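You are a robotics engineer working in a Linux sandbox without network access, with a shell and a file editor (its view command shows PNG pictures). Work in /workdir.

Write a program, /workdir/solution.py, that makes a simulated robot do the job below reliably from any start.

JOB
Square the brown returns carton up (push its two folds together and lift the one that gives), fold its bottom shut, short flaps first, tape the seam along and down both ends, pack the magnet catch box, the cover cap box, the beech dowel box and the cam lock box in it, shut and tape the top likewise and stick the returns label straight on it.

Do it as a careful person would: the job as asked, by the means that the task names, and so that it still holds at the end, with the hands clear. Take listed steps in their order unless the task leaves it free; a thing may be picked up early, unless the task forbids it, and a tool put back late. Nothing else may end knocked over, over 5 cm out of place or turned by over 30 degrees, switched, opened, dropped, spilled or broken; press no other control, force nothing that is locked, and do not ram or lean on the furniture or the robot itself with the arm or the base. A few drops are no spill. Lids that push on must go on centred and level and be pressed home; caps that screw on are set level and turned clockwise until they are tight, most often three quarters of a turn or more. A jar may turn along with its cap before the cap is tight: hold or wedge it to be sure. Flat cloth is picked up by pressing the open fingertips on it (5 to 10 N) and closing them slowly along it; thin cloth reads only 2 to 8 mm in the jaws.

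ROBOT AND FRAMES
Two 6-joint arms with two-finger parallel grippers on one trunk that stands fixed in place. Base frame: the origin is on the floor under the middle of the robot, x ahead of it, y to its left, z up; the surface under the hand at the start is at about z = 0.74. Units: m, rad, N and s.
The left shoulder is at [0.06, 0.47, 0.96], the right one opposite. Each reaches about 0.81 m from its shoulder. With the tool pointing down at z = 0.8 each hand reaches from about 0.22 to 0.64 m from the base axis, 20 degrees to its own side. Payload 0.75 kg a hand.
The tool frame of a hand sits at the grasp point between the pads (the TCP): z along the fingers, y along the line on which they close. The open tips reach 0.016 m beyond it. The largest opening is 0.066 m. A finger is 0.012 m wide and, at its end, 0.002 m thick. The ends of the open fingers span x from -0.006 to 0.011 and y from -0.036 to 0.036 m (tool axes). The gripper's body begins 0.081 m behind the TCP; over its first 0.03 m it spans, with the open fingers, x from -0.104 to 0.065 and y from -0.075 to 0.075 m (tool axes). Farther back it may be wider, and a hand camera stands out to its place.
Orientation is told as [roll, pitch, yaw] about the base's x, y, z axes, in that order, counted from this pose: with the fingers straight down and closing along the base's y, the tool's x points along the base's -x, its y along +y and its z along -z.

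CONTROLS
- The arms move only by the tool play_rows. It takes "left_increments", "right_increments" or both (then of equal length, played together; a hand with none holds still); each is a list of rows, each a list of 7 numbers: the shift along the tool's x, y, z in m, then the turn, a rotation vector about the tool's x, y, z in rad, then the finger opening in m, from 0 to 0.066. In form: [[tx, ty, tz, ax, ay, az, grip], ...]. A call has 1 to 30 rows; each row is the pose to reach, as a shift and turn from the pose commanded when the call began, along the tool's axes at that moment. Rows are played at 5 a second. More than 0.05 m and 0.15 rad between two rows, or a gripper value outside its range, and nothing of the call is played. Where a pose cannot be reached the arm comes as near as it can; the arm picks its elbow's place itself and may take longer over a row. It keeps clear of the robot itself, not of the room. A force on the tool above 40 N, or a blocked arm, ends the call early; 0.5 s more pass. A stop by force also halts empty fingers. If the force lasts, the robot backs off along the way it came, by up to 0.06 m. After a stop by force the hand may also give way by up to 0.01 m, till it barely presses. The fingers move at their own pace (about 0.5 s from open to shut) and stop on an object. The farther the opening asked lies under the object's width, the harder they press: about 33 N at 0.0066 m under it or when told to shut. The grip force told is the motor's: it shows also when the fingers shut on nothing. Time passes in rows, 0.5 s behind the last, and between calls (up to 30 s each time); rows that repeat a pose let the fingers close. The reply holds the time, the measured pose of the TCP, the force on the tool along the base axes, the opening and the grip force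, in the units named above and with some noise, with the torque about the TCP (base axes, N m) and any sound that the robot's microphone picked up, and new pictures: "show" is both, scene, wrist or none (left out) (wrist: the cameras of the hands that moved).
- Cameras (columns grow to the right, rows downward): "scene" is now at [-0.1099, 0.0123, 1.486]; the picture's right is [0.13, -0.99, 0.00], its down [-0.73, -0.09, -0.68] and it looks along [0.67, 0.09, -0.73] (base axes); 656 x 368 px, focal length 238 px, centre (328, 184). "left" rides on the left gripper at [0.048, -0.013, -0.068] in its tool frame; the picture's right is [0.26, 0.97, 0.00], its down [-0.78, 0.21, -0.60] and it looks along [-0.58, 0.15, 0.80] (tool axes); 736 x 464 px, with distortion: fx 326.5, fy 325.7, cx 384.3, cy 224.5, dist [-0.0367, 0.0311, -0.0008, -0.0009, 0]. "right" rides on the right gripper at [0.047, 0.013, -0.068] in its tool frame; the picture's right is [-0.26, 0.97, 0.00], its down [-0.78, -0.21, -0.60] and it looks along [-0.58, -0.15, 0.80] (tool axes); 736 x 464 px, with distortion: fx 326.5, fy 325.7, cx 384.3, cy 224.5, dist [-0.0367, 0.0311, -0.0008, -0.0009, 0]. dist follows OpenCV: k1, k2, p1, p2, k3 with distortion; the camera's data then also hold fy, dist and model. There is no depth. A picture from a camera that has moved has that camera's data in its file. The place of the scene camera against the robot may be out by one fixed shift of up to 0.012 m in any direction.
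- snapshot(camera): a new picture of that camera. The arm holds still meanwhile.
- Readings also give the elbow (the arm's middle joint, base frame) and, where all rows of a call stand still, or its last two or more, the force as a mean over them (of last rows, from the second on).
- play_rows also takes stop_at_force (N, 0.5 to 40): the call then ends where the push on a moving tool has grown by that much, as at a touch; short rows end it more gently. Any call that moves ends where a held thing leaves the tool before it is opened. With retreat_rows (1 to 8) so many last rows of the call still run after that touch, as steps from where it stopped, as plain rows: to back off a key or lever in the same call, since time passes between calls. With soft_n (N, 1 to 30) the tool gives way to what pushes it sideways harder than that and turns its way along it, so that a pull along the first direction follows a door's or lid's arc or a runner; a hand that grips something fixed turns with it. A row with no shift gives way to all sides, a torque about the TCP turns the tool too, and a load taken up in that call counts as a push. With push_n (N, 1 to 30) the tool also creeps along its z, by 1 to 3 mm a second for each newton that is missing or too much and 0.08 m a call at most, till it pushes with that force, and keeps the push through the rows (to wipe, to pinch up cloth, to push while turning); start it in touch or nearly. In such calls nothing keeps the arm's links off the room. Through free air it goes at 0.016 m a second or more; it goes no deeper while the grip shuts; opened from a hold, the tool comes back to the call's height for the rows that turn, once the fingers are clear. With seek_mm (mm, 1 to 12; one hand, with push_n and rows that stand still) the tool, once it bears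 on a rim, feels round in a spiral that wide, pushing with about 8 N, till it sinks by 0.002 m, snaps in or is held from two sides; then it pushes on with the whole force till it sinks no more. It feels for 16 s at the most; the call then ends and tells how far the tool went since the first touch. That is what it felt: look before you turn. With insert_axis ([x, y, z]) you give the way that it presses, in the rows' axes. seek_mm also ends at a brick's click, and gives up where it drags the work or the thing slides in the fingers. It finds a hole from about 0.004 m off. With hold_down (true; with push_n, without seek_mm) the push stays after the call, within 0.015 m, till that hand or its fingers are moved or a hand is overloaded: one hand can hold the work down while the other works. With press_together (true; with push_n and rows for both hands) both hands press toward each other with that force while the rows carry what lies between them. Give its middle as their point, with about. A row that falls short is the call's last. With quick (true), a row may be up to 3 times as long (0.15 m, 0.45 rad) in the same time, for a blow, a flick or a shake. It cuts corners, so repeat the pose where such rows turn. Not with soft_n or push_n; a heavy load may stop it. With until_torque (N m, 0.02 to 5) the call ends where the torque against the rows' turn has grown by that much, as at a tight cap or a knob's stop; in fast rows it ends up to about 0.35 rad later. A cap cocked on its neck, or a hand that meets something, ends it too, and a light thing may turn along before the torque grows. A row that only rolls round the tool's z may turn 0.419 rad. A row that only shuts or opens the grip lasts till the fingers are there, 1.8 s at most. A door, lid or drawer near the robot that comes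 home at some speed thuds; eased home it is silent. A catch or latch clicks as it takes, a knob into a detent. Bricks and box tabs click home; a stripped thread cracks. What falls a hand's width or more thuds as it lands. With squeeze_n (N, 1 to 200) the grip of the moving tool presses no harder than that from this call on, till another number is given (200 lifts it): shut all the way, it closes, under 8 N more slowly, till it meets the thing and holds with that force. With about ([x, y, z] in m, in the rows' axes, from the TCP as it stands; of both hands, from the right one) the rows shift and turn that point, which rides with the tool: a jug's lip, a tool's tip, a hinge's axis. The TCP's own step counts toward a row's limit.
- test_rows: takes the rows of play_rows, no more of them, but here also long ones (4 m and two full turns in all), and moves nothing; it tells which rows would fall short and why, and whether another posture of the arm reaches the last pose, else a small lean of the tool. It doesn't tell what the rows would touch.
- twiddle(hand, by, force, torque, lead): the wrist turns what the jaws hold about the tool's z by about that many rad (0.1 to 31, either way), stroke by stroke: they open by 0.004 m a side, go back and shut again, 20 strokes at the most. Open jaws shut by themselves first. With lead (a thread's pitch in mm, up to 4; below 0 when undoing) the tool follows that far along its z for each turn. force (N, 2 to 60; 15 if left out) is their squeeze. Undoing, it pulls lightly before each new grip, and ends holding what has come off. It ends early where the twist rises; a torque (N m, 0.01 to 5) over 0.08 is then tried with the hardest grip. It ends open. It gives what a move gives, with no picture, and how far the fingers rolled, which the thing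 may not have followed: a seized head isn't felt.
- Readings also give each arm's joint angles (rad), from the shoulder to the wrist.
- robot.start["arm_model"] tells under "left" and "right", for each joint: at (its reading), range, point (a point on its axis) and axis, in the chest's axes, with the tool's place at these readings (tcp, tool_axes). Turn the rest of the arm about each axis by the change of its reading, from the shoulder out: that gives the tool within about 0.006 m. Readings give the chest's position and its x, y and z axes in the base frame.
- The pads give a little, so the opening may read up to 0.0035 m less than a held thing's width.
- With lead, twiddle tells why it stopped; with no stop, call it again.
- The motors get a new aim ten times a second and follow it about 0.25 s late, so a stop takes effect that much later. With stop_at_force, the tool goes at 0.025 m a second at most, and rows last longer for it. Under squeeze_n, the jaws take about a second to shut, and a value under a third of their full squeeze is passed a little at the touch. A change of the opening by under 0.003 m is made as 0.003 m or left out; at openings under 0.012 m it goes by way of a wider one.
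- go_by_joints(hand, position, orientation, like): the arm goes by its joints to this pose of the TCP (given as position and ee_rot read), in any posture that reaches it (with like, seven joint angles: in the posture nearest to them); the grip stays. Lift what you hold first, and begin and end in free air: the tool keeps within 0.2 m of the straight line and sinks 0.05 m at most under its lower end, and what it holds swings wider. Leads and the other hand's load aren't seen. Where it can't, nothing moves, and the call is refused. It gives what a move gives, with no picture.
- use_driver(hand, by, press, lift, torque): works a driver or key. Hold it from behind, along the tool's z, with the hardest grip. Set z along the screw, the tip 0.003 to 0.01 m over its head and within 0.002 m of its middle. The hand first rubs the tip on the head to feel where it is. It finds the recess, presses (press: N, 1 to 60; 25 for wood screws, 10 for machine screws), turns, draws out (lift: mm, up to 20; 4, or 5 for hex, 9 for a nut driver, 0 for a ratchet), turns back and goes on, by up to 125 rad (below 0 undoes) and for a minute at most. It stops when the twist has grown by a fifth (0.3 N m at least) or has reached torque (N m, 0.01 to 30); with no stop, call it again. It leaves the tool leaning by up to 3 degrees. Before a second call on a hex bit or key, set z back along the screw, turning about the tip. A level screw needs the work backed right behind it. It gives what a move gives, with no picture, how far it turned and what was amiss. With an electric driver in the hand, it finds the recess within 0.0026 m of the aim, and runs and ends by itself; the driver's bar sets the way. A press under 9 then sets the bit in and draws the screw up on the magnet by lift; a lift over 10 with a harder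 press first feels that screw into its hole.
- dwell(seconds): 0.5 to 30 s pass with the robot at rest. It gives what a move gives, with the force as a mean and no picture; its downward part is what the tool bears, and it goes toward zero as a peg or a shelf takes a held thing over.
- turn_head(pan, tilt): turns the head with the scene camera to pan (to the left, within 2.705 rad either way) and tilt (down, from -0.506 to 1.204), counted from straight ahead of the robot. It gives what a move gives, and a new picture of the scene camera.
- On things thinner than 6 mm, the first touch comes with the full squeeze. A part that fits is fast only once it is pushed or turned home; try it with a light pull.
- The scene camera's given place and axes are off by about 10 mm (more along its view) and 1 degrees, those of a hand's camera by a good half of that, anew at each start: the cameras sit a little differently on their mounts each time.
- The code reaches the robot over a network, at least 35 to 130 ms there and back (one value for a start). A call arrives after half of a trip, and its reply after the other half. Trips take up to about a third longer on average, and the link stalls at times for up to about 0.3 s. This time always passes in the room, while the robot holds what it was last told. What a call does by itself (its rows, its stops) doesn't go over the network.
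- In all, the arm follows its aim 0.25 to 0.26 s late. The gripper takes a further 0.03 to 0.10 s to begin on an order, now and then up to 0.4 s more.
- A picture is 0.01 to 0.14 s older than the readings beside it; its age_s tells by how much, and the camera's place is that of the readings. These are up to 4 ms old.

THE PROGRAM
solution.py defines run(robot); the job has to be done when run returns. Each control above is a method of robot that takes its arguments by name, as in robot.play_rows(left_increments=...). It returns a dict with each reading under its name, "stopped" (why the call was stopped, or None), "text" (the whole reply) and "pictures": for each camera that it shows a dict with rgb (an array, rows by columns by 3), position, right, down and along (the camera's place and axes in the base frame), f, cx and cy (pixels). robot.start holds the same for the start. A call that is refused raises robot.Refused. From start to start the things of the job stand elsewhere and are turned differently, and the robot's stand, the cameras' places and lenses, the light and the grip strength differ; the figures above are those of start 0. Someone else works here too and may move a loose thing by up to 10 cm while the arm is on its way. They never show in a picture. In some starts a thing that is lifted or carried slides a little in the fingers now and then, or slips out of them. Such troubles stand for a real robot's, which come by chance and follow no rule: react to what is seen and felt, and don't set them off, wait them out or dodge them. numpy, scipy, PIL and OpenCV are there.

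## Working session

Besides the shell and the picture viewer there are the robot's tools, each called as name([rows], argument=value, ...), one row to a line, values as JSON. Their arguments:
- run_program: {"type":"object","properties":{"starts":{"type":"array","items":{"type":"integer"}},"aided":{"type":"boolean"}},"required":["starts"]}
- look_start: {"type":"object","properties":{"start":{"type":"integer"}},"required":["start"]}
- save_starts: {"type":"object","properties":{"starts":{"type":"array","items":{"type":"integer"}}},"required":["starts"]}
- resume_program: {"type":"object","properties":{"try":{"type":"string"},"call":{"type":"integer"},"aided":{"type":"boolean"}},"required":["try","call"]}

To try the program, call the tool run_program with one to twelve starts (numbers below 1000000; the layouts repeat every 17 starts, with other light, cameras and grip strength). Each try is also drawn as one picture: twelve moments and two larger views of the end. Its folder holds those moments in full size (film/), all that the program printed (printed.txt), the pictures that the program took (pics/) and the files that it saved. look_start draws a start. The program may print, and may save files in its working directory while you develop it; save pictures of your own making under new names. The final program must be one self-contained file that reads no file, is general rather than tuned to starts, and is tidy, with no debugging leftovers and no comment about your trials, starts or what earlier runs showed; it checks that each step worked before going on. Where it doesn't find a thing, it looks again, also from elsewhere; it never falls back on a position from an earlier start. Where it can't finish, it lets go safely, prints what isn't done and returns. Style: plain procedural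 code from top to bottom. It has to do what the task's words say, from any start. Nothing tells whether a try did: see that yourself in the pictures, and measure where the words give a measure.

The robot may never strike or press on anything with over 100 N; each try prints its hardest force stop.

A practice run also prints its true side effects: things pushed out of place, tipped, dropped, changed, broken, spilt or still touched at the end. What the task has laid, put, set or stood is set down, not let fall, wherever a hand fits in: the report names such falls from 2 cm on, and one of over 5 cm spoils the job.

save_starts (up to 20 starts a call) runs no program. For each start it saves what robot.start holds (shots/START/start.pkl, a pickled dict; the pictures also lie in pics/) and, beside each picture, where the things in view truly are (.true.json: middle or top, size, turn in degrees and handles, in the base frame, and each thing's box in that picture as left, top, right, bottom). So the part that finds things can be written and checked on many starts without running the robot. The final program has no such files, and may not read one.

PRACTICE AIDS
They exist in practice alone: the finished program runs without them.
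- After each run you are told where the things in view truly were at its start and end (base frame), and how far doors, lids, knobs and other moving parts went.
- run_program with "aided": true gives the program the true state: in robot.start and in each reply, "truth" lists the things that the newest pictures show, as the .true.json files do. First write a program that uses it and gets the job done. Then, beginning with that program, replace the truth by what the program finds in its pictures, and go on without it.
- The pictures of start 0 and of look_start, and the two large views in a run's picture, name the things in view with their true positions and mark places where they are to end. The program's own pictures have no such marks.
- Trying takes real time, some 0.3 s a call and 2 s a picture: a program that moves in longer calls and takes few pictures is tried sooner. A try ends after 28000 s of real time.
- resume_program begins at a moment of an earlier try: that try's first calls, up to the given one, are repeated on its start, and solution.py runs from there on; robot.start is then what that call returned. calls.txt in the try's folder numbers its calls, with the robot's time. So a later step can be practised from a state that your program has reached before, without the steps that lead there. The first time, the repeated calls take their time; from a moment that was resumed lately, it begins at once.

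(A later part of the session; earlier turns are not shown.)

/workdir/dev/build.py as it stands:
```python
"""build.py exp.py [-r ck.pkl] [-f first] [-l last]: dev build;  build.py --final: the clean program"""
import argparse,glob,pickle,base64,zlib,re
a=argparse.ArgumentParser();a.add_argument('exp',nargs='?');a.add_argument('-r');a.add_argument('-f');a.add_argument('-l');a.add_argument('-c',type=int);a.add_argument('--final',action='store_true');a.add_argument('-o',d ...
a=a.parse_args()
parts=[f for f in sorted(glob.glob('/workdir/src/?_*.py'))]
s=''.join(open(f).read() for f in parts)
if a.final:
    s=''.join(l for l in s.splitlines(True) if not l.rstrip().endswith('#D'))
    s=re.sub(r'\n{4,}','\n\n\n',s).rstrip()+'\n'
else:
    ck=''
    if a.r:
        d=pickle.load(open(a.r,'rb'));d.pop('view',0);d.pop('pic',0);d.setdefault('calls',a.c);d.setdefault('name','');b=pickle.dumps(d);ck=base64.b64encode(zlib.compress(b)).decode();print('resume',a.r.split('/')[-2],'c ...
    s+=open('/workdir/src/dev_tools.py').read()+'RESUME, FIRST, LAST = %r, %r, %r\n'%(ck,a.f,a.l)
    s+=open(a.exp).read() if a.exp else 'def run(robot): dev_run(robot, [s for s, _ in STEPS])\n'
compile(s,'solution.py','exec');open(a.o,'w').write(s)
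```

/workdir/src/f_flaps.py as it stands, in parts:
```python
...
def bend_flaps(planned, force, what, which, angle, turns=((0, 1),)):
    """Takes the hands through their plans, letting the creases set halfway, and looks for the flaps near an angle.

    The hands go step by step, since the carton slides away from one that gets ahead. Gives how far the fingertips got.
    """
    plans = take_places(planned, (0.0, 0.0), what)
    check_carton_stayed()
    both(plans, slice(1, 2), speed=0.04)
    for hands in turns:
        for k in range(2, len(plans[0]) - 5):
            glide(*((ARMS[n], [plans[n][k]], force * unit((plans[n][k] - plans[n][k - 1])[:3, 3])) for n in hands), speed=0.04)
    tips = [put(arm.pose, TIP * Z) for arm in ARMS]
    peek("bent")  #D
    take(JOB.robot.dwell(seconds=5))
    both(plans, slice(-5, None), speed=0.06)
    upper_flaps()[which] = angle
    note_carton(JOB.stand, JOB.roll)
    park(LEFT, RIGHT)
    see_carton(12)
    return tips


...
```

```bash
cd /workdir; cat dev/dryA.out dev/dryB.out | sort -n | tr '\n' ';'; echo; grep -H "PLACE pack\|PLACE open\|board drag\|aside" dev/dry_*.txt | awk -F: '{a[$1]=a[$1] $2} END{for(k in a) print k,a[k]}' | sed 's/PLACE//g; s/the carton//g; s/dev.dry_//; s/([^)]*)//g' | tr -s ' ' | sort -n | cut -c1-130
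```

```text
0 ok t=983 cpu 32;1 ok t=988 cpu 34;2 ok t=972 cpu 27;3 ok t=997 cpu 38;4 ok t=1052 cpu 26;5 ok t=980 cpu 62;6 ok t=994 cpu 11;7 ok t=987 cpu 46;8 ok t=1029 cpu 44;9 ok t=968 cpu 31;10 ok t=1027 cpu 88;11 ok t=1005 cpu 80;12 ok t=997 cpu 129;13 ok t=1031 cpu 19;14 ok t=1020 cpu 12;15 ok t=966 cpu 54;16 ok t=987 cpu 18;
0.txt pack 0.42 open 0.42 pack 0.42 
1.txt pack 0.50 open 0.35 pack 0.50 
2.txt pack 0.37 open 0.35 pack 0.37 
3.txt pack 0.31 open 0.35 pack 0.31 
4.txt pack 0.31 open 0.15 aside 0.43 board drag [24 66 0] 1.0 open 0.43 pack 0.50 board drag [-24 -66 0] 1.0
5.txt pack 0.49 open 0.35 pack 0.49 
6.txt pack 0.50 open 0.50 pack 0.50 
7.txt pack 0.50 open 0.35 pack 0.50 
8.txt pack -inf aside 0.50 board drag [24 66 0] 1.0 pack 0.50 open 0.50 pack 0.50 board drag [-24 -66 0] 1.0
9.txt pack 0.31 open 0.35 pack 0.31 
10.txt pack 0.42 open 0.15 aside 0.45 board drag [24 66 0] 1.0 open 0.45 board drag [-24 -66 0] 1.0
11.txt pack 0.39 open 0.15 aside 0.46 board drag [24 66 0] 1.0 open 0.46 pack 0.50 board drag [-24 -66 0] 1.0
12.txt pack 0.50 open 0.50 turn 0.08 aside 0.32 board drag [24 66 0] 1.0 board drag [-24 -66 0] 1.0
13.txt pack 0.12 aside 0.47 board drag [24 66 0] 1.0 pack 0.47 open 0.50 pack 0.47 board drag [-24 -66 0] 1.0
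14.txt pack -inf aside 0.50 board drag [24 66 0] 1.0 pack 0.50 open 0.40 pack 0.50 board drag [-24 -66 0] 1.0
15.txt pack 0.42 open 0.35 pack 0.42 
16.txt pack 0.45 open 0.46 pack 0.45 
```

```bash
cd /workdir
python3 dev/build.py | tail -2; cp -r src src_bak_083; cat dev/sm
```

```text
#!/bin/bash
# sm run: steps reached and troubles of every start
for d in /workdir/runs/$1_start*; do echo "## $(basename $d): $(grep '^== ' $d/log.txt | tail -1 | cut -c4-50)"; awk '/^== /{s=$2} /TROUBLE|LOST|FAILED|WRONG/{print "  " s ":" $0}' $d/log.txt | sed 's/ (the readings are from after.*//; s/  */ /g' | cut -c1-${2:-170}; done
```

run_program(starts=[102,103,104,105,107,109,110,112,113,115,116,117], aided=true)

```text
start 102: the program ran to its end; ended at 1905 s after 1002 calls; force stops 0; side effects: none; picture: runs/083_start102/film.png
truly, at the start (base frame, m): magnet catch box middle [0.322, 0.259, 0.767], turned -33.0 degrees; brown returns carton inside top [0.346, -0.042, 0.818], turned -88.0 degrees; cover cap box middle [0.409, 0.203, 0.767], turned -33.0 degrees; beech dowel box middle [0.374, 0.34, 0.767], turned -33.0 degrees; cam lock box middle [0.461, 0.284, 0.767], turned -33.0 degrees; returns label middle [0.514, -0.385, 0.815], turned -90.0 degrees; brown returns carton front bottom flap middle [0.301, -0.044, 0.742], turned to 0.0 degrees (shut 90.0, open 0.0); brown returns carton left bottom flap middle [0.304, -0.013, 0.748], turned to 0.0 degrees (shut 90.0, open 0.0); returns board middle [0.392, 0.272, 0.744], turned -33.0 degrees; brown returns carton left wall middle [0.389, -0.01, 0.748], turned to 2.0 degrees (shut 90.0, open 0.0); brown returns carton back bottom flap middle [0.307, -0.193, 0.751], turned to 0.0 degrees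 (shut 90.0, open 0.0); brown returns carton back wall middle [0.396, -0.19, 0.751], turned to 178.0 degrees (shut 90.0, open 0.0); brown returns carton left top flap middle [0.474, -0.007, 0.748], turned to 0.0 degrees (shut 90.0, open 0.0); brown returns carton front top flap middle [0.479, -0.037, 0.742], turned to 0.0 degrees (shut 90.0, open 0.0); brown returns carton back top flap middle [0.484, -0.187, 0.751], turned to 0.0 degrees (shut 90.0, open 0.0); pink polishing cloth middle [0.678, 0.408, 0.756], its own corners [[0.552, 0.371, 0.742], [0.648, 0.425, 0.741], [0.77, 0.517, 0.741], [0.734, 0.342, 0.741]], 24% lying open
truly, at the end (base frame, m): brown returns carton middle [0.437, 0.006, 0.792], turned -45.0 degrees; returns label middle [0.366, -0.07, 0.845], turned 45.0 degrees; red tape gun middle [0.422, -0.55, 0.769], turned -6.0 degrees; returns board middle [0.392, 0.271, 0.744], turned -33.0 degrees; label feeder middle [0.54, -0.385, 0.777], turned -90.0 degrees; brown returns carton back top flap middle [0.359, -0.079, 0.843], turned to 90.2 degrees (shut 90.0, open 0.0); brown returns carton back wall middle [0.332, -0.106, 0.792], turned to 91.9 degrees (shut 90.0, open 0.0); brown returns carton right top flap middle [0.433, -0.1, 0.837], turned to 92.9 degrees (shut 90.0, open 0.0)
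truly, parts that move: brown returns carton front bottom flap turns from 90 (shut) to 0 (open) degrees: 0 at the start, -3.6 to 90.4 on the way, 90.2 at the end; brown returns carton left bottom flap turns from 90 (shut) to 0 (open) degrees: 0 at the start, 0 to 154.7 on the way, 89.7 at the end; brown returns carton left wall turns from 90 (shut) to 0 (open) degrees: 2 at the start, 2 to 135 on the way, 88.1 at the end; brown returns carton back bottom flap turns from 90 (shut) to 0 (open) degrees: 0 at the start, -4.1 to 90.4 on the way, 90 at the end; brown returns carton back wall turns from 90 (shut) to 0 (open) degrees: 178 at the start, 45 to 178 on the way, 91.9 at the end; brown returns carton left top flap turns from 90 (shut) to 0 (open) degrees: 0 at the start, -0.4 to 154.8 on the way, 92.1 at the end; brown returns carton front top flap turns from 90 (shut) to 0 (open) degrees: 0 at the start, -66.6 to 90.5 on the way, 90.3 at the end; brown returns carton back top flap turns from 90 (shut) to 0 (open) degrees: 0 at the start, -70 to 90.4 on the way, 90.2 at the end

start 103: the program ran to its end; ended at 1642 s after 931 calls; force stops 4, the hardest at 46 N; side effects: none; picture: runs/083_start103/film.png
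truly, at the start (base frame, m): brown returns carton middle [0.459, 0.054, 0.742], turned -82.0 degrees; magnet catch box middle [0.353, 0.4, 0.767], turned -98.0 degrees; brown returns carton inside top [0.415, 0.048, 0.818], turned -82.0 degrees; cover cap box middle [0.338, 0.297, 0.767], turned -98.0 degrees; beech dowel box middle [0.448, 0.386, 0.767], turned -98.0 degrees; cam lock box middle [0.433, 0.283, 0.767], turned -98.0 degrees; returns label middle [0.517, -0.276, 0.815], turned -77.0 degrees; brown returns carton left bottom flap middle [0.37, 0.072, 0.748], turned to 0.0 degrees (shut 90.0, open 0.0); brown returns carton front bottom flap middle [0.371, 0.042, 0.742], turned to 0.0 degrees (shut 90.0, open 0.0); brown returns carton back bottom flap middle [0.391, -0.107, 0.751], turned to 0.0 degrees (shut 90.0, open 0.0); returns board middle [0.393, 0.341, 0.744], turned -98.0 degrees; brown returns carton left wall middle [0.455, 0.084, 0.748], turned to 2.0 degrees (shut 90.0, open 0.0); brown returns carton back wall middle [0.479, -0.095, 0.751], turned to 178.0 degrees (shut 90.0, open 0.0); brown returns carton left top flap middle [0.539, 0.095, 0.748], turned to 0.0 degrees (shut 90.0, open 0.0); brown returns carton front top flap middle [0.547, 0.066, 0.742], turned to 0.0 degrees (shut 90.0, open 0.0); brown returns carton back top flap middle [0.567, -0.083, 0.751], turned to 0.0 degrees (shut 90.0, open 0.0)
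truly, at the end (base frame, m): brown returns carton middle [0.43, 0.013, 0.792], turned -44.0 degrees; returns label middle [0.36, -0.062, 0.845], turned 45.0 degrees; returns board middle [0.382, 0.371, 0.744], turned -98.0 degrees; red tape gun middle [0.451, -0.446, 0.769], turned -8.0 degrees; brown returns carton back top flap middle [0.354, -0.074, 0.843], turned to 90.4 degrees (shut 90.0, open 0.0); brown returns carton back wall middle [0.327, -0.101, 0.792], turned to 92.1 degrees (shut 90.0, open 0.0); brown returns carton right top flap middle [0.427, -0.093, 0.837], turned to 93.0 degrees (shut 90.0, open 0.0); label feeder middle [0.542, -0.27, 0.777], turned -77.0 degrees; brown returns carton right wall middle [0.455, -0.118, 0.792], turned to 87.9 degrees (shut 90.0, open 0.0)
truly, parts that move: brown returns carton left bottom flap turns from 90 (shut) to 0 (open) degrees: 0 at the start, 0 to 154.4 on the way, 89.7 at the end; brown returns carton front bottom flap turns from 90 (shut) to 0 (open) degrees: 0 at the start, -3.2 to 90.4 on the way, 90 at the end; brown returns carton back bottom flap turns from 90 (shut) to 0 (open) degrees: 0 at the start, -2.5 to 90.5 on the way, 90 at the end; brown returns carton left wall turns from 90 (shut) to 0 (open) degrees: 2 at the start, 2 to 135 on the way, 87.9 at the end; brown returns carton back wall turns from 90 (shut) to 0 (open) degrees: 178 at the start, 45 to 178 on the way, 92.1 at the end; brown returns carton left top flap turns from 90 (shut) to 0 (open) degrees: 0 at the start, 0 to 155.2 on the way, 92.9 at the end; brown returns carton front top flap turns from 90 (shut) to 0 (open) degrees: 0 at the start, -68.7 to 90.5 on the way, 90.4 at the end; brown returns carton back top flap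 turns from 90 (shut) to 0 (open) degrees: 0 at the start, -68.7 to 90.4 on the way, 90.4 at the end
FAILED <run_path>.Trouble: stopped in row 3 (left hand): the force on the tool passed its limit at 45 N (the readings are from after the stop); the commanded pose is now the measured one

start 104: the program ran to its end; ended at 888 s after 476 calls; force stops 0; side effects: returns board was pushed out of place; picture: runs/083_start104/film.png
truly, at the start (base frame, m): brown returns carton middle [0.43, -0.004, 0.742], turned -88.0 degrees; magnet catch box middle [0.354, 0.286, 0.767], turned -71.0 degrees; brown returns carton inside top [0.385, -0.005, 0.818], turned -88.0 degrees; cover cap box middle [0.388, 0.188, 0.767], turned -71.0 degrees; beech dowel box middle [0.444, 0.318, 0.767], turned -71.0 degrees; cam lock box middle [0.478, 0.22, 0.767], turned -71.0 degrees; returns label middle [0.551, -0.317, 0.815], turned -78.0 degrees; brown returns carton front bottom flap middle [0.341, -0.007, 0.742], turned to 0.0 degrees (shut 90.0, open 0.0); brown returns carton left bottom flap middle [0.344, 0.024, 0.748], turned to 0.0 degrees (shut 90.0, open 0.0); brown returns carton back bottom flap middle [0.346, -0.156, 0.751], turned to 0.0 degrees (shut 90.0, open 0.0); brown returns carton left wall middle [0.429, 0.026, 0.748], turned to 2.0 degrees (shut 90.0, open 0.0); brown returns carton back wall middle [0.434, -0.153, 0.751], turned to 178.0 degrees (shut 90.0, open 0.0); brown returns carton left top flap middle [0.514, 0.029, 0.748], turned to 0.0 degrees (shut 90.0, open 0.0); brown returns carton front top flap middle [0.518, -0.001, 0.742], turned to 0.0 degrees (shut 90.0, open 0.0); returns board middle [0.416, 0.253,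 0.744], turned -71.0 degrees; brown returns carton back top flap middle [0.523, -0.151, 0.751], turned to 0.0 degrees (shut 90.0, open 0.0)
truly, at the end (base frame, m): brown returns carton middle [0.322, -0.099, 0.866], turned -48.0 degrees; magnet catch box middle [0.378, 0.345, 0.767], turned -71.0 degrees; brown returns carton inside top [0.379, -0.047, 0.911], turned -48.0 degrees; cover cap box middle [0.411, 0.247, 0.767], turned -71.0 degrees; beech dowel box middle [0.469, 0.376, 0.767], turned -71.0 degrees; cam lock box middle [0.502, 0.278, 0.767], turned -71.0 degrees; returns label middle [0.551, -0.317, 0.815], turned -78.0 degrees; brown returns carton front bottom flap middle [0.351, -0.073, 0.917], turned to 90.3 degrees (shut 90.0, open 0.0); returns board middle [0.44, 0.312, 0.744], turned -71.0 degrees; brown returns carton right wall middle [0.452, -0.127, 0.866], turned to 88.8 degrees (shut 90.0, open 0.0); brown returns carton front top flap middle [0.323, -0.098, 0.778], turned to 0.8 degrees (shut 90.0, open 0.0); brown returns carton left wall middle [0.308, 0.031, 0.866], turned to 88.8 degrees (shut 90.0, open 0.0); label feeder middle [0.577, -0.312, 0.777], turned -78.0 degrees
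truly, parts that move: brown returns carton front bottom flap turns from 90 (shut) to 0 (open) degrees: 0 at the start, -4.2 to 90.4 on the way, 90.3 at the end; brown returns carton left bottom flap turns from 90 (shut) to 0 (open) degrees: 0 at the start, 0 to 155.1 on the way, 92.7 at the end; brown returns carton back bottom flap turns from 90 (shut) to 0 (open) degrees: 0 at the start, -3 to 90.6 on the way, 90.5 at the end; brown returns carton left wall turns from 90 (shut) to 0 (open) degrees: 2 at the start, 2 to 135 on the way, 88.8 at the end; brown returns carton back wall turns from 90 (shut) to 0 (open) degrees: 178 at the start, 45 to 178 on the way, 91.2 at the end; brown returns carton left top flap turns from 90 (shut) to 0 (open) degrees: 0 at the start, 0 to 0 on the way, 0 at the end; brown returns carton front top flap turns from 90 (shut) to 0 (open) degrees: 0 at the start, -1.3 to 1.6 on the way, 0.8 at the end; brown returns carton back top flap turns from 90 (shut) to 0 (open) degrees: 0 at the start, 0 to 3 on the way, 1.2 at the end
FAILED <run_path>.Trouble: the tape is not cut

start 105: the program ran to its end; ended at 2035 s after 1098 calls; force stops 0; side effects: returns board was pushed out of place; returns gun is still touched; picture: runs/083_start105/film.png
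truly, at the start (base frame, m): brown returns carton middle [0.41, 0.005, 0.742], turned -90.0 degrees; magnet catch box middle [0.447, 0.315, 0.767], turned 159.0 degrees; brown returns carton inside top [0.365, 0.005, 0.818], turned -90.0 degrees; cover cap box middle [0.35, 0.353, 0.767], turned 159.0 degrees; beech dowel box middle [0.412, 0.225, 0.767], turned 159.0 degrees; cam lock box middle [0.315, 0.263, 0.767], turned 159.0 degrees; returns label middle [0.514, -0.335, 0.815], turned -90.0 degrees; brown returns carton front bottom flap middle [0.321, 0.005, 0.742], turned to 0.0 degrees (shut 90.0, open 0.0); brown returns carton left bottom flap middle [0.325, 0.035, 0.748], turned to 0.0 degrees (shut 90.0, open 0.0); brown returns carton left wall middle [0.41, 0.035, 0.748], turned to 2.0 degrees (shut 90.0, open 0.0); brown returns carton back bottom flap middle [0.321, -0.145, 0.751], turned to 0.0 degrees (shut 90.0, open 0.0); brown returns carton back wall middle [0.41, -0.145, 0.751], turned to 178.0 degrees (shut 90.0, open 0.0); brown returns carton left top flap middle [0.495, 0.035, 0.748], turned to 0.0 degrees (shut 90.0, open 0.0); brown returns carton front top flap middle [0.499, 0.005, 0.742], turned to 0.0 degrees (shut 90.0, open 0.0); returns board middle [0.381, 0.289, 0.744], turned 159.0 degrees; brown returns carton back top flap middle [0.499, -0.145, 0.751], turned to 0.0 degrees (shut 90.0, open 0.0)
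truly, at the end (base frame, m): brown returns carton middle [0.408, 0.036, 0.792], turned -46.0 degrees; magnet catch box middle [0.398, -0.009, 0.764], turned -134.0 degrees; cover cap box middle [0.362, 0.026, 0.765], turned -134.0 degrees; beech dowel box middle [0.346, -0.066, 0.765], turned 44.0 degrees; returns label middle [0.514, -0.335, 0.815], turned -90.0 degrees; red tape gun middle [0.456, -0.168, 1.039], turned 137.0 degrees; brown returns carton right top flap middle [0.401, -0.069, 0.837], turned to 92.6 degrees (shut 90.0, open 0.0); brown returns carton back top flap middle [0.328, -0.048, 0.843], turned to 89.7 degrees (shut 90.0, open 0.0); brown returns carton right wall middle [0.429, -0.096, 0.792], turned to 88.0 degrees (shut 90.0, open 0.0); brown returns carton front top flap middle [0.38, 0.01, 0.843], turned to 90.4 degrees (shut 90.0, open 0.0); brown returns carton back wall middle [0.301, -0.074, 0.792], turned to 92.0 degrees (shut 90.0, open 0.0); brown returns carton left top flap middle [0.307, 0.031, 0.838], turned to 92.3 degrees (shut 90.0, open 0.0); returns board middle [0.4, 0.348, 0.744], turned 157.0 degrees; brown returns carton right bottom flap middle [0.401, -0.069, 0.745], turned to 89.7 degrees (shut 90.0, open 0.0); label feeder middle [0.54, -0.335, 0.777], turned -90.0 degrees; brown returns carton front bottom flap middle [0.38, 0.01, 0.742], turned to 90.0 degrees (shut 90.0, open 0.0)
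truly, parts that move: brown returns carton front bottom flap turns from 90 (shut) to 0 (open) degrees: 0 at the start, -2.2 to 90.4 on the way, 90 at the end; brown returns carton left bottom flap turns from 90 (shut) to 0 (open) degrees: 0 at the start, 0 to 154.8 on the way, 89.7 at the end; brown returns carton left wall turns from 90 (shut) to 0 (open) degrees: 2 at the start, 2 to 135 on the way, 88 at the end; brown returns carton back bottom flap turns from 90 (shut) to 0 (open) degrees: 0 at the start, -2.1 to 90.5 on the way, 90 at the end; brown returns carton back wall turns from 90 (shut) to 0 (open) degrees: 178 at the start, 45 to 178 on the way, 92 at the end; brown returns carton left top flap turns from 90 (shut) to 0 (open) degrees: 0 at the start, -1.1 to 155.3 on the way, 92.3 at the end; brown returns carton front top flap turns from 90 (shut) to 0 (open) degrees: 0 at the start, -67.7 to 90.4 on the way, 90.4 at the end; brown returns carton back top flap turns from 90 (shut) to 0 (open) degrees: 0 at the start, -69.5 to 90.4 on the way, 89.7 at the end
FAILED <run_path>.Trouble: the right arm did not get to [ 0.267 -0.422  1.083]

start 107: the program ran to its end; ended at 842 s after 434 calls; force stops 0; side effects: none; picture: runs/083_start107/film.png
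truly, at the start (base frame, m): magnet catch box middle [0.408, 0.401, 0.767], turned 179.0 degrees; brown returns carton inside top [0.325, -0.035, 0.818], turned -63.0 degrees; cover cap box middle [0.304, 0.403, 0.767], turned 179.0 degrees; beech dowel box middle [0.406, 0.305, 0.767], turned 179.0 degrees; cam lock box middle [0.302, 0.307, 0.767], turned 179.0 degrees; returns label middle [0.501, -0.325, 0.815], turned -75.0 degrees; brown returns carton left wall middle [0.351, 0.012, 0.748], turned to 2.0 degrees (shut 90.0, open 0.0); brown returns carton left bottom flap middle [0.275, -0.027, 0.748], turned to 0.0 degrees (shut 90.0, open 0.0); brown returns carton front bottom flap middle [0.285, -0.056, 0.742], turned to 0.0 degrees (shut 90.0, open 0.0); returns board middle [0.355, 0.354, 0.744], turned 179.0 degrees; brown returns carton left top flap middle [0.426, 0.051, 0.748], turned to 0.0 degrees (shut 90.0, open 0.0); brown returns carton front top flap middle [0.443, 0.025, 0.742], turned to 0.0 degrees (shut 90.0, open 0.0); brown returns carton back wall middle [0.433, -0.148, 0.751], turned to 178.0 degrees (shut 90.0, open 0.0); brown returns carton back bottom flap middle [0.354, -0.189, 0.751], turned to 0.0 degrees (shut 90.0, open 0.0); brown returns carton back top flap middle [0.512, -0.108, 0.751], turned to 0.0 degrees (shut 90.0, open 0.0); label feeder middle [0.526, -0.318, 0.777], turned -75.0 degrees
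truly, at the end (base frame, m): brown returns carton middle [0.316, -0.094, 0.866], turned -47.0 degrees; magnet catch box middle [0.408, 0.401, 0.767], turned 179.0 degrees; brown returns carton inside top [0.372, -0.042, 0.911], turned -47.0 degrees; cover cap box middle [0.304, 0.403, 0.767], turned 179.0 degrees; beech dowel box middle [0.406, 0.305, 0.767], turned 179.0 degrees; cam lock box middle [0.302, 0.307, 0.767], turned 179.0 degrees; returns label middle [0.501, -0.325, 0.815], turned -75.0 degrees; returns board middle [0.355, 0.354, 0.744], turned 179.0 degrees; brown returns carton front bottom flap middle [0.338, -0.073, 0.94], turned to 53.1 degrees (shut 90.0, open 0.0); red tape gun middle [0.469, -0.497, 0.769], turned -1.0 degrees; brown returns carton right bottom flap middle [0.42, -0.093, 0.911], turned to 92.7 degrees (shut 90.0, open 0.0); brown returns carton right wall middle [0.446, -0.122, 0.866], turned to 88.8 degrees (shut 90.0, open 0.0); label feeder middle [0.526, -0.318, 0.777], turned -75.0 degrees; brown returns carton left wall middle [0.301, 0.036, 0.866], turned to 88.8 degrees (shut 90.0, open 0.0); brown returns carton left bottom flap middle [0.327, 0.007, 0.912], turned to 92.0 degrees (shut 90.0, open 0.0); brown returns carton front top flap middle [0.316, -0.094, 0.778], turned to 0.6 degrees (shut 90.0, open 0.0)
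truly, parts that move: brown returns carton left wall turns from 90 (shut) to 0 (open) degrees: 2 at the start, 2 to 135 on the way, 88.8 at the end; brown returns carton left bottom flap turns from 90 (shut) to 0 (open) degrees: 0 at the start, 0 to 154.5 on the way, 92 at the end; brown returns carton front bottom flap turns from 90 (shut) to 0 (open) degrees: 0 at the start, -3.5 to 90.4 on the way, 53.1 at the end; brown returns carton left top flap turns from 90 (shut) to 0 (open) degrees: 0 at the start, 0 to 0 on the way, 0 at the end; brown returns carton front top flap turns from 90 (shut) to 0 (open) degrees: 0 at the start, -0.5 to 1.5 on the way, 0.6 at the end; brown returns carton back wall turns from 90 (shut) to 0 (open) degrees: 178 at the start, 45 to 178 on the way, 91.2 at the end; brown returns carton back bottom flap turns from 90 (shut) to 0 (open) degrees: 0 at the start, -2.9 to 90.5 on the way, 53.4 at the end; brown returns carton back top flap turns from 90 (shut) to 0 (open) degrees: 0 at the start, 0 to 1.9 on the way, 1.1 at the end
FAILED <run_path>.Trouble: the tape is cut too early

start 109: the program ran to its end; ended at 1540 s after 809 calls; force stops 0; side effects: none; picture: runs/083_start109/film.png
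truly, at the start (base frame, m): brown returns carton middle [0.41, 0.055, 0.742], turned -90.0 degrees; magnet catch box middle [0.454, 0.338, 0.767], turned -83.0 degrees; brown returns carton inside top [0.365, 0.055, 0.818], turned -90.0 degrees; cover cap box middle [0.466, 0.235, 0.767], turned -83.0 degrees; beech dowel box middle [0.55, 0.349, 0.767], turned -83.0 degrees; cam lock box middle [0.562, 0.246, 0.767], turned -83.0 degrees; returns label middle [0.514, -0.285, 0.815], turned -90.0 degrees; brown returns carton back bottom flap middle [0.321, -0.095, 0.751], turned to 0.0 degrees (shut 90.0, open 0.0); brown returns carton front bottom flap middle [0.321, 0.055, 0.742], turned to 0.0 degrees (shut 90.0, open 0.0); brown returns carton left bottom flap middle [0.325, 0.085, 0.748], turned to 0.0 degrees (shut 90.0, open 0.0); brown returns carton back wall middle [0.41, -0.095, 0.751], turned to 178.0 degrees (shut 90.0, open 0.0); brown returns carton left wall middle [0.41, 0.085, 0.748], turned to 2.0 degrees (shut 90.0, open 0.0); returns board middle [0.508, 0.292, 0.744], turned -83.0 degrees; brown returns carton back top flap middle [0.499, -0.095, 0.751], turned to 0.0 degrees (shut 90.0, open 0.0); brown returns carton front top flap middle [0.499, 0.055, 0.742], turned to 0.0 degrees (shut 90.0, open 0.0); brown returns carton left top flap middle [0.495, 0.085, 0.748], turned to 0.0 degrees (shut 90.0, open 0.0)
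truly, at the end (base frame, m): brown returns carton middle [0.435, 0.004, 0.792], turned -45.0 degrees; returns label middle [0.357, -0.067, 0.845], turned 45.0 degrees; red tape gun middle [0.446, -0.439, 0.769], turned -4.0 degrees; brown returns carton back top flap middle [0.354, -0.078, 0.843], turned to 90.5 degrees (shut 90.0, open 0.0); returns board middle [0.508, 0.292, 0.744], turned -83.0 degrees; label feeder middle [0.54, -0.285, 0.777], turned -90.0 degrees; brown returns carton back wall middle [0.327, -0.105, 0.792], turned to 90.7 degrees (shut 90.0, open 0.0); brown returns carton right top flap middle [0.429, -0.1, 0.837], turned to 93.1 degrees (shut 90.0, open 0.0)
truly, parts that move: brown returns carton back bottom flap turns from 90 (shut) to 0 (open) degrees: 0 at the start, -4.5 to 90.6 on the way, 90.3 at the end; brown returns carton front bottom flap turns from 90 (shut) to 0 (open) degrees: 0 at the start, -3.9 to 90.5 on the way, 90 at the end; brown returns carton left bottom flap turns from 90 (shut) to 0 (open) degrees: 0 at the start, 0 to 155 on the way, 89.8 at the end; brown returns carton back wall turns from 90 (shut) to 0 (open) degrees: 178 at the start, 45 to 178 on the way, 90.7 at the end; brown returns carton left wall turns from 90 (shut) to 0 (open) degrees: 2 at the start, 2 to 135 on the way, 89.3 at the end; brown returns carton back top flap turns from 90 (shut) to 0 (open) degrees: 0 at the start, -68.7 to 90.8 on the way, 90.5 at the end; brown returns carton front top flap turns from 90 (shut) to 0 (open) degrees: 0 at the start, -67.5 to 90.7 on the way, 90.5 at the end; brown returns carton left top flap turns from 90 (shut) to 0 (open) degrees: 0 at the start, 0 to 155.3 on the way, 94.1 at the end

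start 110: the program ran to its end; ended at 439 s after 207 calls; force stops 0; side effects: returns board was pushed out of place; picture: runs/083_start110/film.png
truly, at the start (base frame, m): brown returns carton middle [0.401, -0.129, 0.742], turned -96.0 degrees; magnet catch box middle [0.298, 0.171, 0.767], turned -44.0 degrees; brown returns carton inside top [0.357, -0.125, 0.818], turned -96.0 degrees; cover cap box middle [0.374, 0.099, 0.767], turned -44.0 degrees; beech dowel box middle [0.365, 0.241, 0.767], turned -44.0 degrees; cam lock box middle [0.44, 0.169, 0.767], turned -44.0 degrees; returns label middle [0.526, -0.411, 0.815], turned -103.0 degrees; brown returns carton left bottom flap middle [0.319, -0.091, 0.748], turned to 0.0 degrees (shut 90.0, open 0.0); brown returns carton front bottom flap middle [0.313, -0.12, 0.742], turned to 0.0 degrees (shut 90.0, open 0.0); brown returns carton left wall middle [0.404, -0.099, 0.748], turned to 2.0 degrees (shut 90.0, open 0.0); brown returns carton back bottom flap middle [0.298, -0.27, 0.751], turned to 0.0 degrees (shut 90.0, open 0.0); brown returns carton left top flap middle [0.488, -0.108, 0.748], turned to 0.0 degrees (shut 90.0, open 0.0); brown returns carton back wall middle [0.386, -0.278, 0.751], turned to 178.0 degrees (shut 90.0, open 0.0); brown returns carton front top flap middle [0.489, -0.138, 0.742], turned to 0.0 degrees (shut 90.0, open 0.0); returns board middle [0.369, 0.17, 0.744], turned -44.0 degrees; brown returns carton back top flap middle [0.475, -0.287, 0.751], turned to 0.0 degrees (shut 90.0, open 0.0)
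truly, at the end (base frame, m): brown returns carton middle [0.429, -0.156, 0.742], turned -80.0 degrees; magnet catch box middle [0.321, 0.232, 0.767], turned -46.0 degrees; cover cap box middle [0.394, 0.158, 0.767], turned -46.0 degrees; beech dowel box middle [0.396, 0.306, 0.767], turned -45.0 degrees; cam lock box middle [0.469, 0.23, 0.767], turned -51.0 degrees; returns label middle [0.527, -0.41, 0.815], turned -103.0 degrees; brown returns carton right bottom flap middle [0.364, -0.276, 0.819], turned to 0.0 degrees (shut 90.0, open 0.0); brown returns carton back bottom flap middle [0.342, -0.171, 0.895], turned to 0.1 degrees (shut 90.0, open 0.0); brown returns carton right wall middle [0.448, -0.261, 0.819], turned to 90.3 degrees (shut 90.0, open 0.0); brown returns carton back wall middle [0.429, -0.155, 0.895], turned to 89.7 degrees (shut 90.0, open 0.0); red tape gun middle [0.415, -0.599, 0.769], turned 5.0 degrees; returns board middle [0.392, 0.228, 0.744], turned -46.0 degrees; brown returns carton right top flap middle [0.531, -0.247, 0.819], turned to -0.1 degrees (shut 90.0, open 0.0); label feeder middle [0.552, -0.416, 0.777], turned -103.0 degrees; brown returns carton back top flap middle [0.517, -0.14, 0.895], turned to 0.7 degrees (shut 90.0, open 0.0); brown returns carton front bottom flap middle [0.342, -0.172, 0.742], turned to 0.5 degrees (shut 90.0, open 0.0)
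truly, parts that move: brown returns carton left bottom flap turns from 90 (shut) to 0 (open) degrees: 0 at the start, 0 to 0.8 on the way, 0.8 at the end; brown returns carton front bottom flap turns from 90 (shut) to 0 (open) degrees: 0 at the start, 0 to 0.5 on the way, 0.5 at the end; brown returns carton left wall turns from 90 (shut) to 0 (open) degrees: 2 at the start, 2 to 135 on the way, 90.3 at the end; brown returns carton back bottom flap turns from 90 (shut) to 0 (open) degrees: 0 at the start, 0 to 0.1 on the way, 0.1 at the end; brown returns carton left top flap turns from 90 (shut) to 0 (open) degrees: 0 at the start, -1.3 to 0 on the way, -1.2 at the end; brown returns carton back wall turns from 90 (shut) to 0 (open) degrees: 178 at the start, 45 to 178 on the way, 89.7 at the end; brown returns carton front top flap turns from 90 (shut) to 0 (open) degrees: 0 at the start, 0 to 1.5 on the way, 1.2 at the end; brown returns carton back top flap turns from 90 (shut) to 0 (open) degrees: 0 at the start, 0 to 5.1 on the way, 0.7 at the end
FAILED <run_path>.Trouble: there is no room to slide the carton

start 112: the program ran to its end; ended at 446 s after 251 calls; force stops 0; side effects: none; picture: runs/083_start112/film.png
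truly, at the start (base frame, m): brown returns carton middle [0.464, 0.054, 0.742], turned -77.0 degrees; magnet catch box middle [0.338, 0.294, 0.767], turned -13.0 degrees; brown returns carton inside top [0.42, 0.045, 0.818], turned -77.0 degrees; cover cap box middle [0.439, 0.27, 0.767], turned -13.0 degrees; beech dowel box middle [0.36, 0.388, 0.767], turned -13.0 degrees; cam lock box middle [0.462, 0.364, 0.767], turned -13.0 degrees; returns label middle [0.476, -0.316, 0.815], turned -104.0 degrees; returns board middle [0.4, 0.329, 0.744], turned -13.0 degrees; brown returns carton front bottom flap middle [0.377, 0.035, 0.742], turned to 0.0 degrees (shut 90.0, open 0.0); brown returns carton left bottom flap middle [0.374, 0.065, 0.748], turned to 0.0 degrees (shut 90.0, open 0.0); brown returns carton back bottom flap middle [0.41, -0.111, 0.751], turned to 0.0 degrees (shut 90.0, open 0.0); brown returns carton left wall middle [0.457, 0.084, 0.748], turned to 2.0 degrees (shut 90.0, open 0.0); brown returns carton back wall middle [0.497, -0.092, 0.751], turned to 178.0 degrees (shut 90.0, open 0.0); brown returns carton left top flap middle [0.54, 0.102, 0.748], turned to 0.0 degrees (shut 90.0, open 0.0); brown returns carton front top flap middle [0.551, 0.074, 0.742], turned to 0.0 degrees (shut 90.0, open 0.0); brown returns carton back top flap middle [0.583, -0.072, 0.751], turned to 0.0 degrees (shut 90.0, open 0.0)
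truly, at the end (base frame, m): brown returns carton middle [0.317, -0.096, 0.866], turned -45.0 degrees; magnet catch box middle [0.338, 0.294, 0.767], turned -13.0 degrees; brown returns carton inside top [0.371, -0.042, 0.911], turned -45.0 degrees; cover cap box middle [0.439, 0.27, 0.767], turned -13.0 degrees; beech dowel box middle [0.36, 0.388, 0.767], turned -13.0 degrees; cam lock box middle [0.462, 0.364, 0.767], turned -13.0 degrees; returns label middle [0.476, -0.316, 0.815], turned -104.0 degrees; brown returns carton front bottom flap middle [0.317, -0.096, 0.955], turned to 0.6 degrees (shut 90.0, open 0.0); returns board middle [0.4, 0.329, 0.744], turned -13.0 degrees; brown returns carton right bottom flap middle [0.452, -0.125, 0.951], turned to -0.0 degrees (shut 90.0, open 0.0); red tape gun middle [0.453, -0.5, 0.769], turned 11.0 degrees; label feeder middle [0.501, -0.322, 0.777], turned -104.0 degrees; brown returns carton right wall middle [0.453, -0.125, 0.866], turned to 83.1 degrees (shut 90.0, open 0.0); brown returns carton left bottom flap middle [0.302, 0.027, 0.951], turned to 0.0 degrees (shut 90.0, open 0.0); brown returns carton left wall middle [0.302, 0.027, 0.866], turned to 83.1 degrees (shut 90.0, open 0.0); brown returns carton front top flap middle [0.317, -0.096, 0.778], turned to 0.1 degrees (shut 90.0, open 0.0)
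truly, parts that move: brown returns carton front bottom flap turns from 90 (shut) to 0 (open) degrees: 0 at the start, 0 to 0.6 on the way, 0.6 at the end; brown returns carton left bottom flap turns from 90 (shut) to 0 (open) degrees: 0 at the start, 0 to 0 on the way, 0 at the end; brown returns carton back bottom flap turns from 90 (shut) to 0 (open) degrees: 0 at the start, 0 to 0.5 on the way, 0.4 at the end; brown returns carton left wall turns from 90 (shut) to 0 (open) degrees: 2 at the start, 2 to 135 on the way, 83.1 at the end; brown returns carton back wall turns from 90 (shut) to 0 (open) degrees: 178 at the start, 45 to 178 on the way, 96.9 at the end; brown returns carton left top flap turns from 90 (shut) to 0 (open) degrees: 0 at the start, 0 to 0 on the way, 0 at the end; brown returns carton front top flap turns from 90 (shut) to 0 (open) degrees: 0 at the start, 0 to 0.1 on the way, 0.1 at the end; brown returns carton back top flap turns from 90 (shut) to 0 (open) degrees: 0 at the start, 0 to 0 on the way, 0 at the end
FAILED <run_path>.Trouble: the carton is not to be seen as it should stand

start 113: the program ran to its end; ended at 1637 s after 860 calls; force stops 1, the hardest at 43 N; side effects: none; picture: runs/083_start113/film.png
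truly, at the start (base frame, m): brown returns carton middle [0.397, -0.028, 0.742], turned -92.0 degrees; magnet catch box middle [0.382, 0.161, 0.767], turned 71.0 degrees; brown returns carton inside top [0.352, -0.026, 0.818], turned -92.0 degrees; cover cap box middle [0.417, 0.259, 0.767], turned 71.0 degrees; beech dowel box middle [0.292, 0.193, 0.767], turned 71.0 degrees; cam lock box middle [0.326, 0.291, 0.767], turned 71.0 degrees; returns label middle [0.497, -0.375, 0.815], turned -77.0 degrees; returns board middle [0.354, 0.226, 0.744], turned 71.0 degrees; brown returns carton back bottom flap middle [0.301, -0.174, 0.751], turned to 0.0 degrees (shut 90.0, open 0.0); brown returns carton front bottom flap middle [0.308, -0.024, 0.742], turned to 0.0 degrees (shut 90.0, open 0.0); brown returns carton back wall middle [0.39, -0.178, 0.751], turned to 178.0 degrees (shut 90.0, open 0.0); brown returns carton left bottom flap middle [0.313, 0.006, 0.748], turned to 0.0 degrees (shut 90.0, open 0.0); brown returns carton left wall middle [0.398, 0.002, 0.748], turned to 2.0 degrees (shut 90.0, open 0.0); brown returns carton back top flap middle [0.479, -0.181, 0.751], turned to 0.0 degrees (shut 90.0, open 0.0); brown returns carton left top flap middle [0.483, -0.001, 0.748], turned to 0.0 degrees (shut 90.0, open 0.0); brown returns carton front top flap middle [0.485, -0.032, 0.742], turned to 0.0 degrees (shut 90.0, open 0.0)
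truly, at the end (base frame, m): brown returns carton middle [0.438, 0.003, 0.792], turned -45.0 degrees; returns label middle [0.366, -0.072, 0.845], turned 45.0 degrees; red tape gun middle [0.42, -0.56, 0.769], turned -1.0 degrees; returns board middle [0.361, 0.229, 0.744], turned 71.0 degrees; label feeder middle [0.523, -0.369, 0.777], turned -77.0 degrees; brown returns carton back top flap middle [0.36, -0.083, 0.843], turned to 90.4 degrees (shut 90.0, open 0.0); brown returns carton back wall middle [0.334, -0.11, 0.792], turned to 92.0 degrees (shut 90.0, open 0.0); brown returns carton right top flap middle [0.434, -0.102, 0.837], turned to 93.1 degrees (shut 90.0, open 0.0)
truly, parts that move: brown returns carton back bottom flap turns from 90 (shut) to 0 (open) degrees: 0 at the start, -3 to 90.5 on the way, 90 at the end; brown returns carton front bottom flap turns from 90 (shut) to 0 (open) degrees: 0 at the start, -3 to 90.4 on the way, 90 at the end; brown returns carton back wall turns from 90 (shut) to 0 (open) degrees: 178 at the start, 45 to 178 on the way, 92 at the end; brown returns carton left bottom flap turns from 90 (shut) to 0 (open) degrees: 0 at the start, 0 to 154.5 on the way, 89.7 at the end; brown returns carton left wall turns from 90 (shut) to 0 (open) degrees: 2 at the start, 2 to 135 on the way, 88 at the end; brown returns carton back top flap turns from 90 (shut) to 0 (open) degrees: 0 at the start, -68.4 to 90.5 on the way, 90.4 at the end; brown returns carton left top flap turns from 90 (shut) to 0 (open) degrees: 0 at the start, 0 to 155.1 on the way, 92.5 at the end; brown returns carton front top flap turns from 90 (shut) to 0 (open) degrees: 0 at the start, -68.8 to 90.4 on the way, 90.4 at the end

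start 115: the program ran to its end; ended at 1070 s after 549 calls; force stops 0; side effects: returns board was pushed out of place; picture: runs/083_start115/film.png
truly, at the start (base frame, m): brown returns carton middle [0.429, -0.068, 0.742], turned -83.0 degrees; magnet catch box middle [0.475, 0.247, 0.767], turned -180.0 degrees; brown returns carton inside top [0.385, -0.073, 0.818], turned -83.0 degrees; cover cap box middle [0.371, 0.246, 0.767], turned -180.0 degrees; beech dowel box middle [0.475, 0.151, 0.767], turned -180.0 degrees; cam lock box middle [0.371, 0.15, 0.767], turned -180.0 degrees; returns label middle [0.573, -0.428, 0.815], turned -80.0 degrees; returns board middle [0.423, 0.198, 0.744], turned -180.0 degrees; brown returns carton front bottom flap middle [0.341, -0.078, 0.742], turned to 0.0 degrees (shut 90.0, open 0.0); brown returns carton left bottom flap middle [0.341, -0.047, 0.748], turned to 0.0 degrees (shut 90.0, open 0.0); brown returns carton back bottom flap middle [0.358, -0.227, 0.751], turned to 0.0 degrees (shut 90.0, open 0.0); brown returns carton left wall middle [0.426, -0.038, 0.748], turned to 2.0 degrees (shut 90.0, open 0.0); brown returns carton back wall middle [0.447, -0.217, 0.751], turned to 178.0 degrees (shut 90.0, open 0.0); brown returns carton left top flap middle [0.51, -0.028, 0.748], turned to 0.0 degrees (shut 90.0, open 0.0); brown returns carton front top flap middle [0.518, -0.057, 0.742], turned to 0.0 degrees (shut 90.0, open 0.0); brown returns carton back top flap middle [0.535, -0.206, 0.751], turned to 0.0 degrees (shut 90.0, open 0.0)
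truly, at the end (base frame, m): brown returns carton middle [0.317, -0.093, 0.866], turned -48.0 degrees; magnet catch box middle [0.496, 0.313, 0.767], turned 178.0 degrees; brown returns carton inside top [0.374, -0.042, 0.911], turned -48.0 degrees; cover cap box middle [0.39, 0.311, 0.767], turned -174.0 degrees; beech dowel box middle [0.494, 0.203, 0.767], turned 180.0 degrees; cam lock box middle [0.39, 0.203, 0.767], turned 180.0 degrees; returns label middle [0.573, -0.428, 0.815], turned -80.0 degrees; brown returns carton front bottom flap middle [0.34, -0.073, 0.94], turned to 53.2 degrees (shut 90.0, open 0.0); brown returns carton right bottom flap middle [0.422, -0.094, 0.911], turned to 92.8 degrees (shut 90.0, open 0.0); red tape gun middle [0.429, -0.615, 0.769], turned 1.0 degrees; brown returns carton right wall middle [0.447, -0.123, 0.866], turned to 88.2 degrees (shut 90.0, open 0.0); returns board middle [0.442, 0.251, 0.744], turned 180.0 degrees; brown returns carton left wall middle [0.304, 0.036, 0.866], turned to 88.2 degrees (shut 90.0, open 0.0); brown returns carton front top flap middle [0.317, -0.093, 0.778], turned to 0.2 degrees (shut 90.0, open 0.0); label feeder middle [0.598, -0.423, 0.777], turned -80.0 degrees
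truly, parts that move: brown returns carton front bottom flap turns from 90 (shut) to 0 (open) degrees: 0 at the start, -3.6 to 90.4 on the way, 53.2 at the end; brown returns carton left bottom flap turns from 90 (shut) to 0 (open) degrees: 0 at the start, 0 to 154.2 on the way, 91.6 at the end; brown returns carton back bottom flap turns from 90 (shut) to 0 (open) degrees: 0 at the start, -3 to 90.5 on the way, 53.3 at the end; brown returns carton left wall turns from 90 (shut) to 0 (open) degrees: 2 at the start, 2 to 135 on the way, 88.2 at the end; brown returns carton back wall turns from 90 (shut) to 0 (open) degrees: 178 at the start, 45 to 178 on the way, 91.8 at the end; brown returns carton left top flap turns from 90 (shut) to 0 (open) degrees: 0 at the start, 0 to 0 on the way, 0 at the end; brown returns carton front top flap turns from 90 (shut) to 0 (open) degrees: 0 at the start, -0.6 to 3.2 on the way, 0.2 at the end; brown returns carton back top flap turns from 90 (shut) to 0 (open) degrees: 0 at the start, 0 to 2 on the way, 1.4 at the end
FAILED <run_path>.Trouble: the tape is cut too early

start 116: the program ran to its end; ended at 1389 s after 743 calls; force stops 0; side effects: none; picture: runs/083_start116/film.png
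truly, at the start (base frame, m): brown returns carton middle [0.439, -0.075, 0.742], turned -109.0 degrees; magnet catch box middle [0.431, 0.14, 0.767], turned -4.0 degrees; brown returns carton inside top [0.397, -0.06, 0.818], turned -109.0 degrees; cover cap box middle [0.535, 0.132, 0.767], turned -4.0 degrees; beech dowel box middle [0.439, 0.236, 0.767], turned -4.0 degrees; cam lock box middle [0.543, 0.228, 0.767], turned -4.0 degrees; returns label middle [0.558, -0.411, 0.815], turned -84.0 degrees; returns board middle [0.487, 0.184, 0.744], turned -4.0 degrees; brown returns carton back bottom flap middle [0.306, -0.186, 0.751], turned to 0.0 degrees (shut 90.0, open 0.0); brown returns carton back wall middle [0.39, -0.216, 0.751], turned to 178.0 degrees (shut 90.0, open 0.0); brown returns carton front bottom flap middle [0.356, -0.045, 0.742], turned to 0.0 degrees (shut 90.0, open 0.0); brown returns carton left bottom flap middle [0.369, -0.018, 0.748], turned to 0.0 degrees (shut 90.0, open 0.0); brown returns carton left wall middle [0.45, -0.046, 0.748], turned to 2.0 degrees (shut 90.0, open 0.0); brown returns carton back top flap middle [0.473, -0.246, 0.751], turned to 0.0 degrees (shut 90.0, open 0.0); brown returns carton front top flap middle [0.523, -0.104, 0.742], turned to 0.0 degrees (shut 90.0, open 0.0); brown returns carton left top flap middle [0.53, -0.074, 0.748], turned to 0.0 degrees (shut 90.0, open 0.0)
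truly, at the end (base frame, m): brown returns carton middle [0.415, 0.004, 0.792], turned -45.0 degrees; returns label middle [0.331, -0.081, 0.845], turned 48.0 degrees; red tape gun middle [0.445, -0.62, 0.769], turned -7.0 degrees; brown returns carton back top flap middle [0.337, -0.082, 0.843], turned to 90.4 degrees (shut 90.0, open 0.0); brown returns carton back wall middle [0.31, -0.109, 0.792], turned to 92.0 degrees (shut 90.0, open 0.0); brown returns carton right top flap middle [0.41, -0.102, 0.837], turned to 92.7 degrees (shut 90.0, open 0.0); label feeder middle [0.584, -0.409, 0.777], turned -84.0 degrees; brown returns carton right wall middle [0.438, -0.128, 0.792], turned to 88.0 degrees (shut 90.0, open 0.0)
truly, parts that move: brown returns carton back bottom flap turns from 90 (shut) to 0 (open) degrees: 0 at the start, -3.9 to 90.5 on the way, 90 at the end; brown returns carton back wall turns from 90 (shut) to 0 (open) degrees: 178 at the start, 45 to 178 on the way, 92 at the end; brown returns carton front bottom flap turns from 90 (shut) to 0 (open) degrees: 0 at the start, -4 to 90.4 on the way, 90 at the end; brown returns carton left bottom flap turns from 90 (shut) to 0 (open) degrees: 0 at the start, 0 to 155 on the way, 89.7 at the end; brown returns carton left wall turns from 90 (shut) to 0 (open) degrees: 2 at the start, 2 to 135 on the way, 88 at the end; brown returns carton back top flap turns from 90 (shut) to 0 (open) degrees: 0 at the start, -71.4 to 90.5 on the way, 90.4 at the end; brown returns carton front top flap turns from 90 (shut) to 0 (open) degrees: 0 at the start, -66.2 to 90.5 on the way, 90.4 at the end; brown returns carton left top flap turns from 90 (shut) to 0 (open) degrees: 0 at the start, 0 to 155.1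 on the way, 92.4 at the end

start 117: the program ran to its end; ended at 1199 s after 545 calls; force stops 1, the hardest at 42 N; side effects: none; picture: runs/083_start117/film.png
truly, at the start (base frame, m): brown returns carton middle [0.41, 0.105, 0.742], turned -90.0 degrees; magnet catch box middle [0.467, 0.423, 0.767], turned 164.0 degrees; brown returns carton inside top [0.365, 0.105, 0.818], turned -90.0 degrees; cover cap box middle [0.367, 0.451, 0.767], turned 164.0 degrees; beech dowel box middle [0.441, 0.331, 0.767], turned 164.0 degrees; cam lock box middle [0.341, 0.359, 0.767], turned 164.0 degrees; returns label middle [0.514, -0.235, 0.815], turned -90.0 degrees; brown returns carton back bottom flap middle [0.321, -0.045, 0.751], turned to 0.0 degrees (shut 90.0, open 0.0); brown returns carton back wall middle [0.41, -0.045, 0.751], turned to 178.0 degrees (shut 90.0, open 0.0); brown returns carton front bottom flap middle [0.321, 0.105, 0.742], turned to 0.0 degrees (shut 90.0, open 0.0); brown returns carton left bottom flap middle [0.325, 0.135, 0.748], turned to 0.0 degrees (shut 90.0, open 0.0); brown returns carton left wall middle [0.41, 0.135, 0.748], turned to 2.0 degrees (shut 90.0, open 0.0); brown returns carton back top flap middle [0.499, -0.045, 0.751], turned to 0.0 degrees (shut 90.0, open 0.0); brown returns carton front top flap middle [0.499, 0.105, 0.742], turned to 0.0 degrees (shut 90.0, open 0.0); brown returns carton left top flap middle [0.495, 0.135, 0.748], turned to 0.0 degrees (shut 90.0, open 0.0); returns board middle [0.404, 0.391, 0.744], turned 164.0 degrees
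truly, at the end (base frame, m): brown returns carton middle [0.427, -0.015, 0.792], turned -105.0 degrees; magnet catch box middle [0.381, -0.028, 0.764], turned 167.0 degrees; brown returns carton inside top [0.353, 0.005, 0.748], turned -105.0 degrees; cover cap box middle [0.393, 0.022, 0.765], turned 167.0 degrees; beech dowel box middle [0.31, -0.009, 0.764], turned -14.0 degrees; cam lock box middle [0.322, 0.041, 0.765], turned -15.0 degrees; returns label middle [0.514, -0.235, 0.815], turned -90.0 degrees; returns board middle [0.404, 0.391, 0.744], turned 164.0 degrees; red tape gun middle [0.445, -0.367, 0.769], turned 0.0 degrees; brown returns carton right top flap middle [0.326, -0.1, 0.877], turned to 1.4 degrees (shut 90.0, open 0.0); brown returns carton left top flap middle [0.38, 0.106, 0.877], turned to -0.6 degrees (shut 90.0, open 0.0); brown returns carton right wall middle [0.325, -0.101, 0.792], turned to 88.2 degrees (shut 90.0, open 0.0); brown returns carton left wall middle [0.38, 0.106, 0.792], turned to 88.2 degrees (shut 90.0, open 0.0); brown returns carton back top flap middle [0.256, 0.026, 0.874], turned to -36.9 degrees (shut 90.0, open 0.0); label feeder middle [0.54, -0.235, 0.777], turned -90.0 degrees
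truly, parts that move: brown returns carton back bottom flap turns from 90 (shut) to 0 (open) degrees: 0 at the start, -4.2 to 90.5 on the way, 90.2 at the end; brown returns carton back wall turns from 90 (shut) to 0 (open) degrees: 178 at the start, 45 to 178 on the way, 91.8 at the end; brown returns carton front bottom flap turns from 90 (shut) to 0 (open) degrees: 0 at the start, -4.1 to 90.4 on the way, 90.2 at the end; brown returns carton left bottom flap turns from 90 (shut) to 0 (open) degrees: 0 at the start, 0 to 154.9 on the way, 89.8 at the end; brown returns carton left wall turns from 90 (shut) to 0 (open) degrees: 2 at the start, 2 to 135 on the way, 88.2 at the end; brown returns carton back top flap turns from 90 (shut) to 0 (open) degrees: 0 at the start, -66.7 to 3.8 on the way, -36.9 at the end; brown returns carton front top flap turns from 90 (shut) to 0 (open) degrees: 0 at the start, -63.7 to 2.2 on the way, -33.7 at the end; brown returns carton left top flap turns from 90 (shut) to 0 (open) degrees: 0 at the start, -0.6 to 0 on the way, -0.6 at the end
FAILED <run_path>.Trouble: the left arm finds no free way
```

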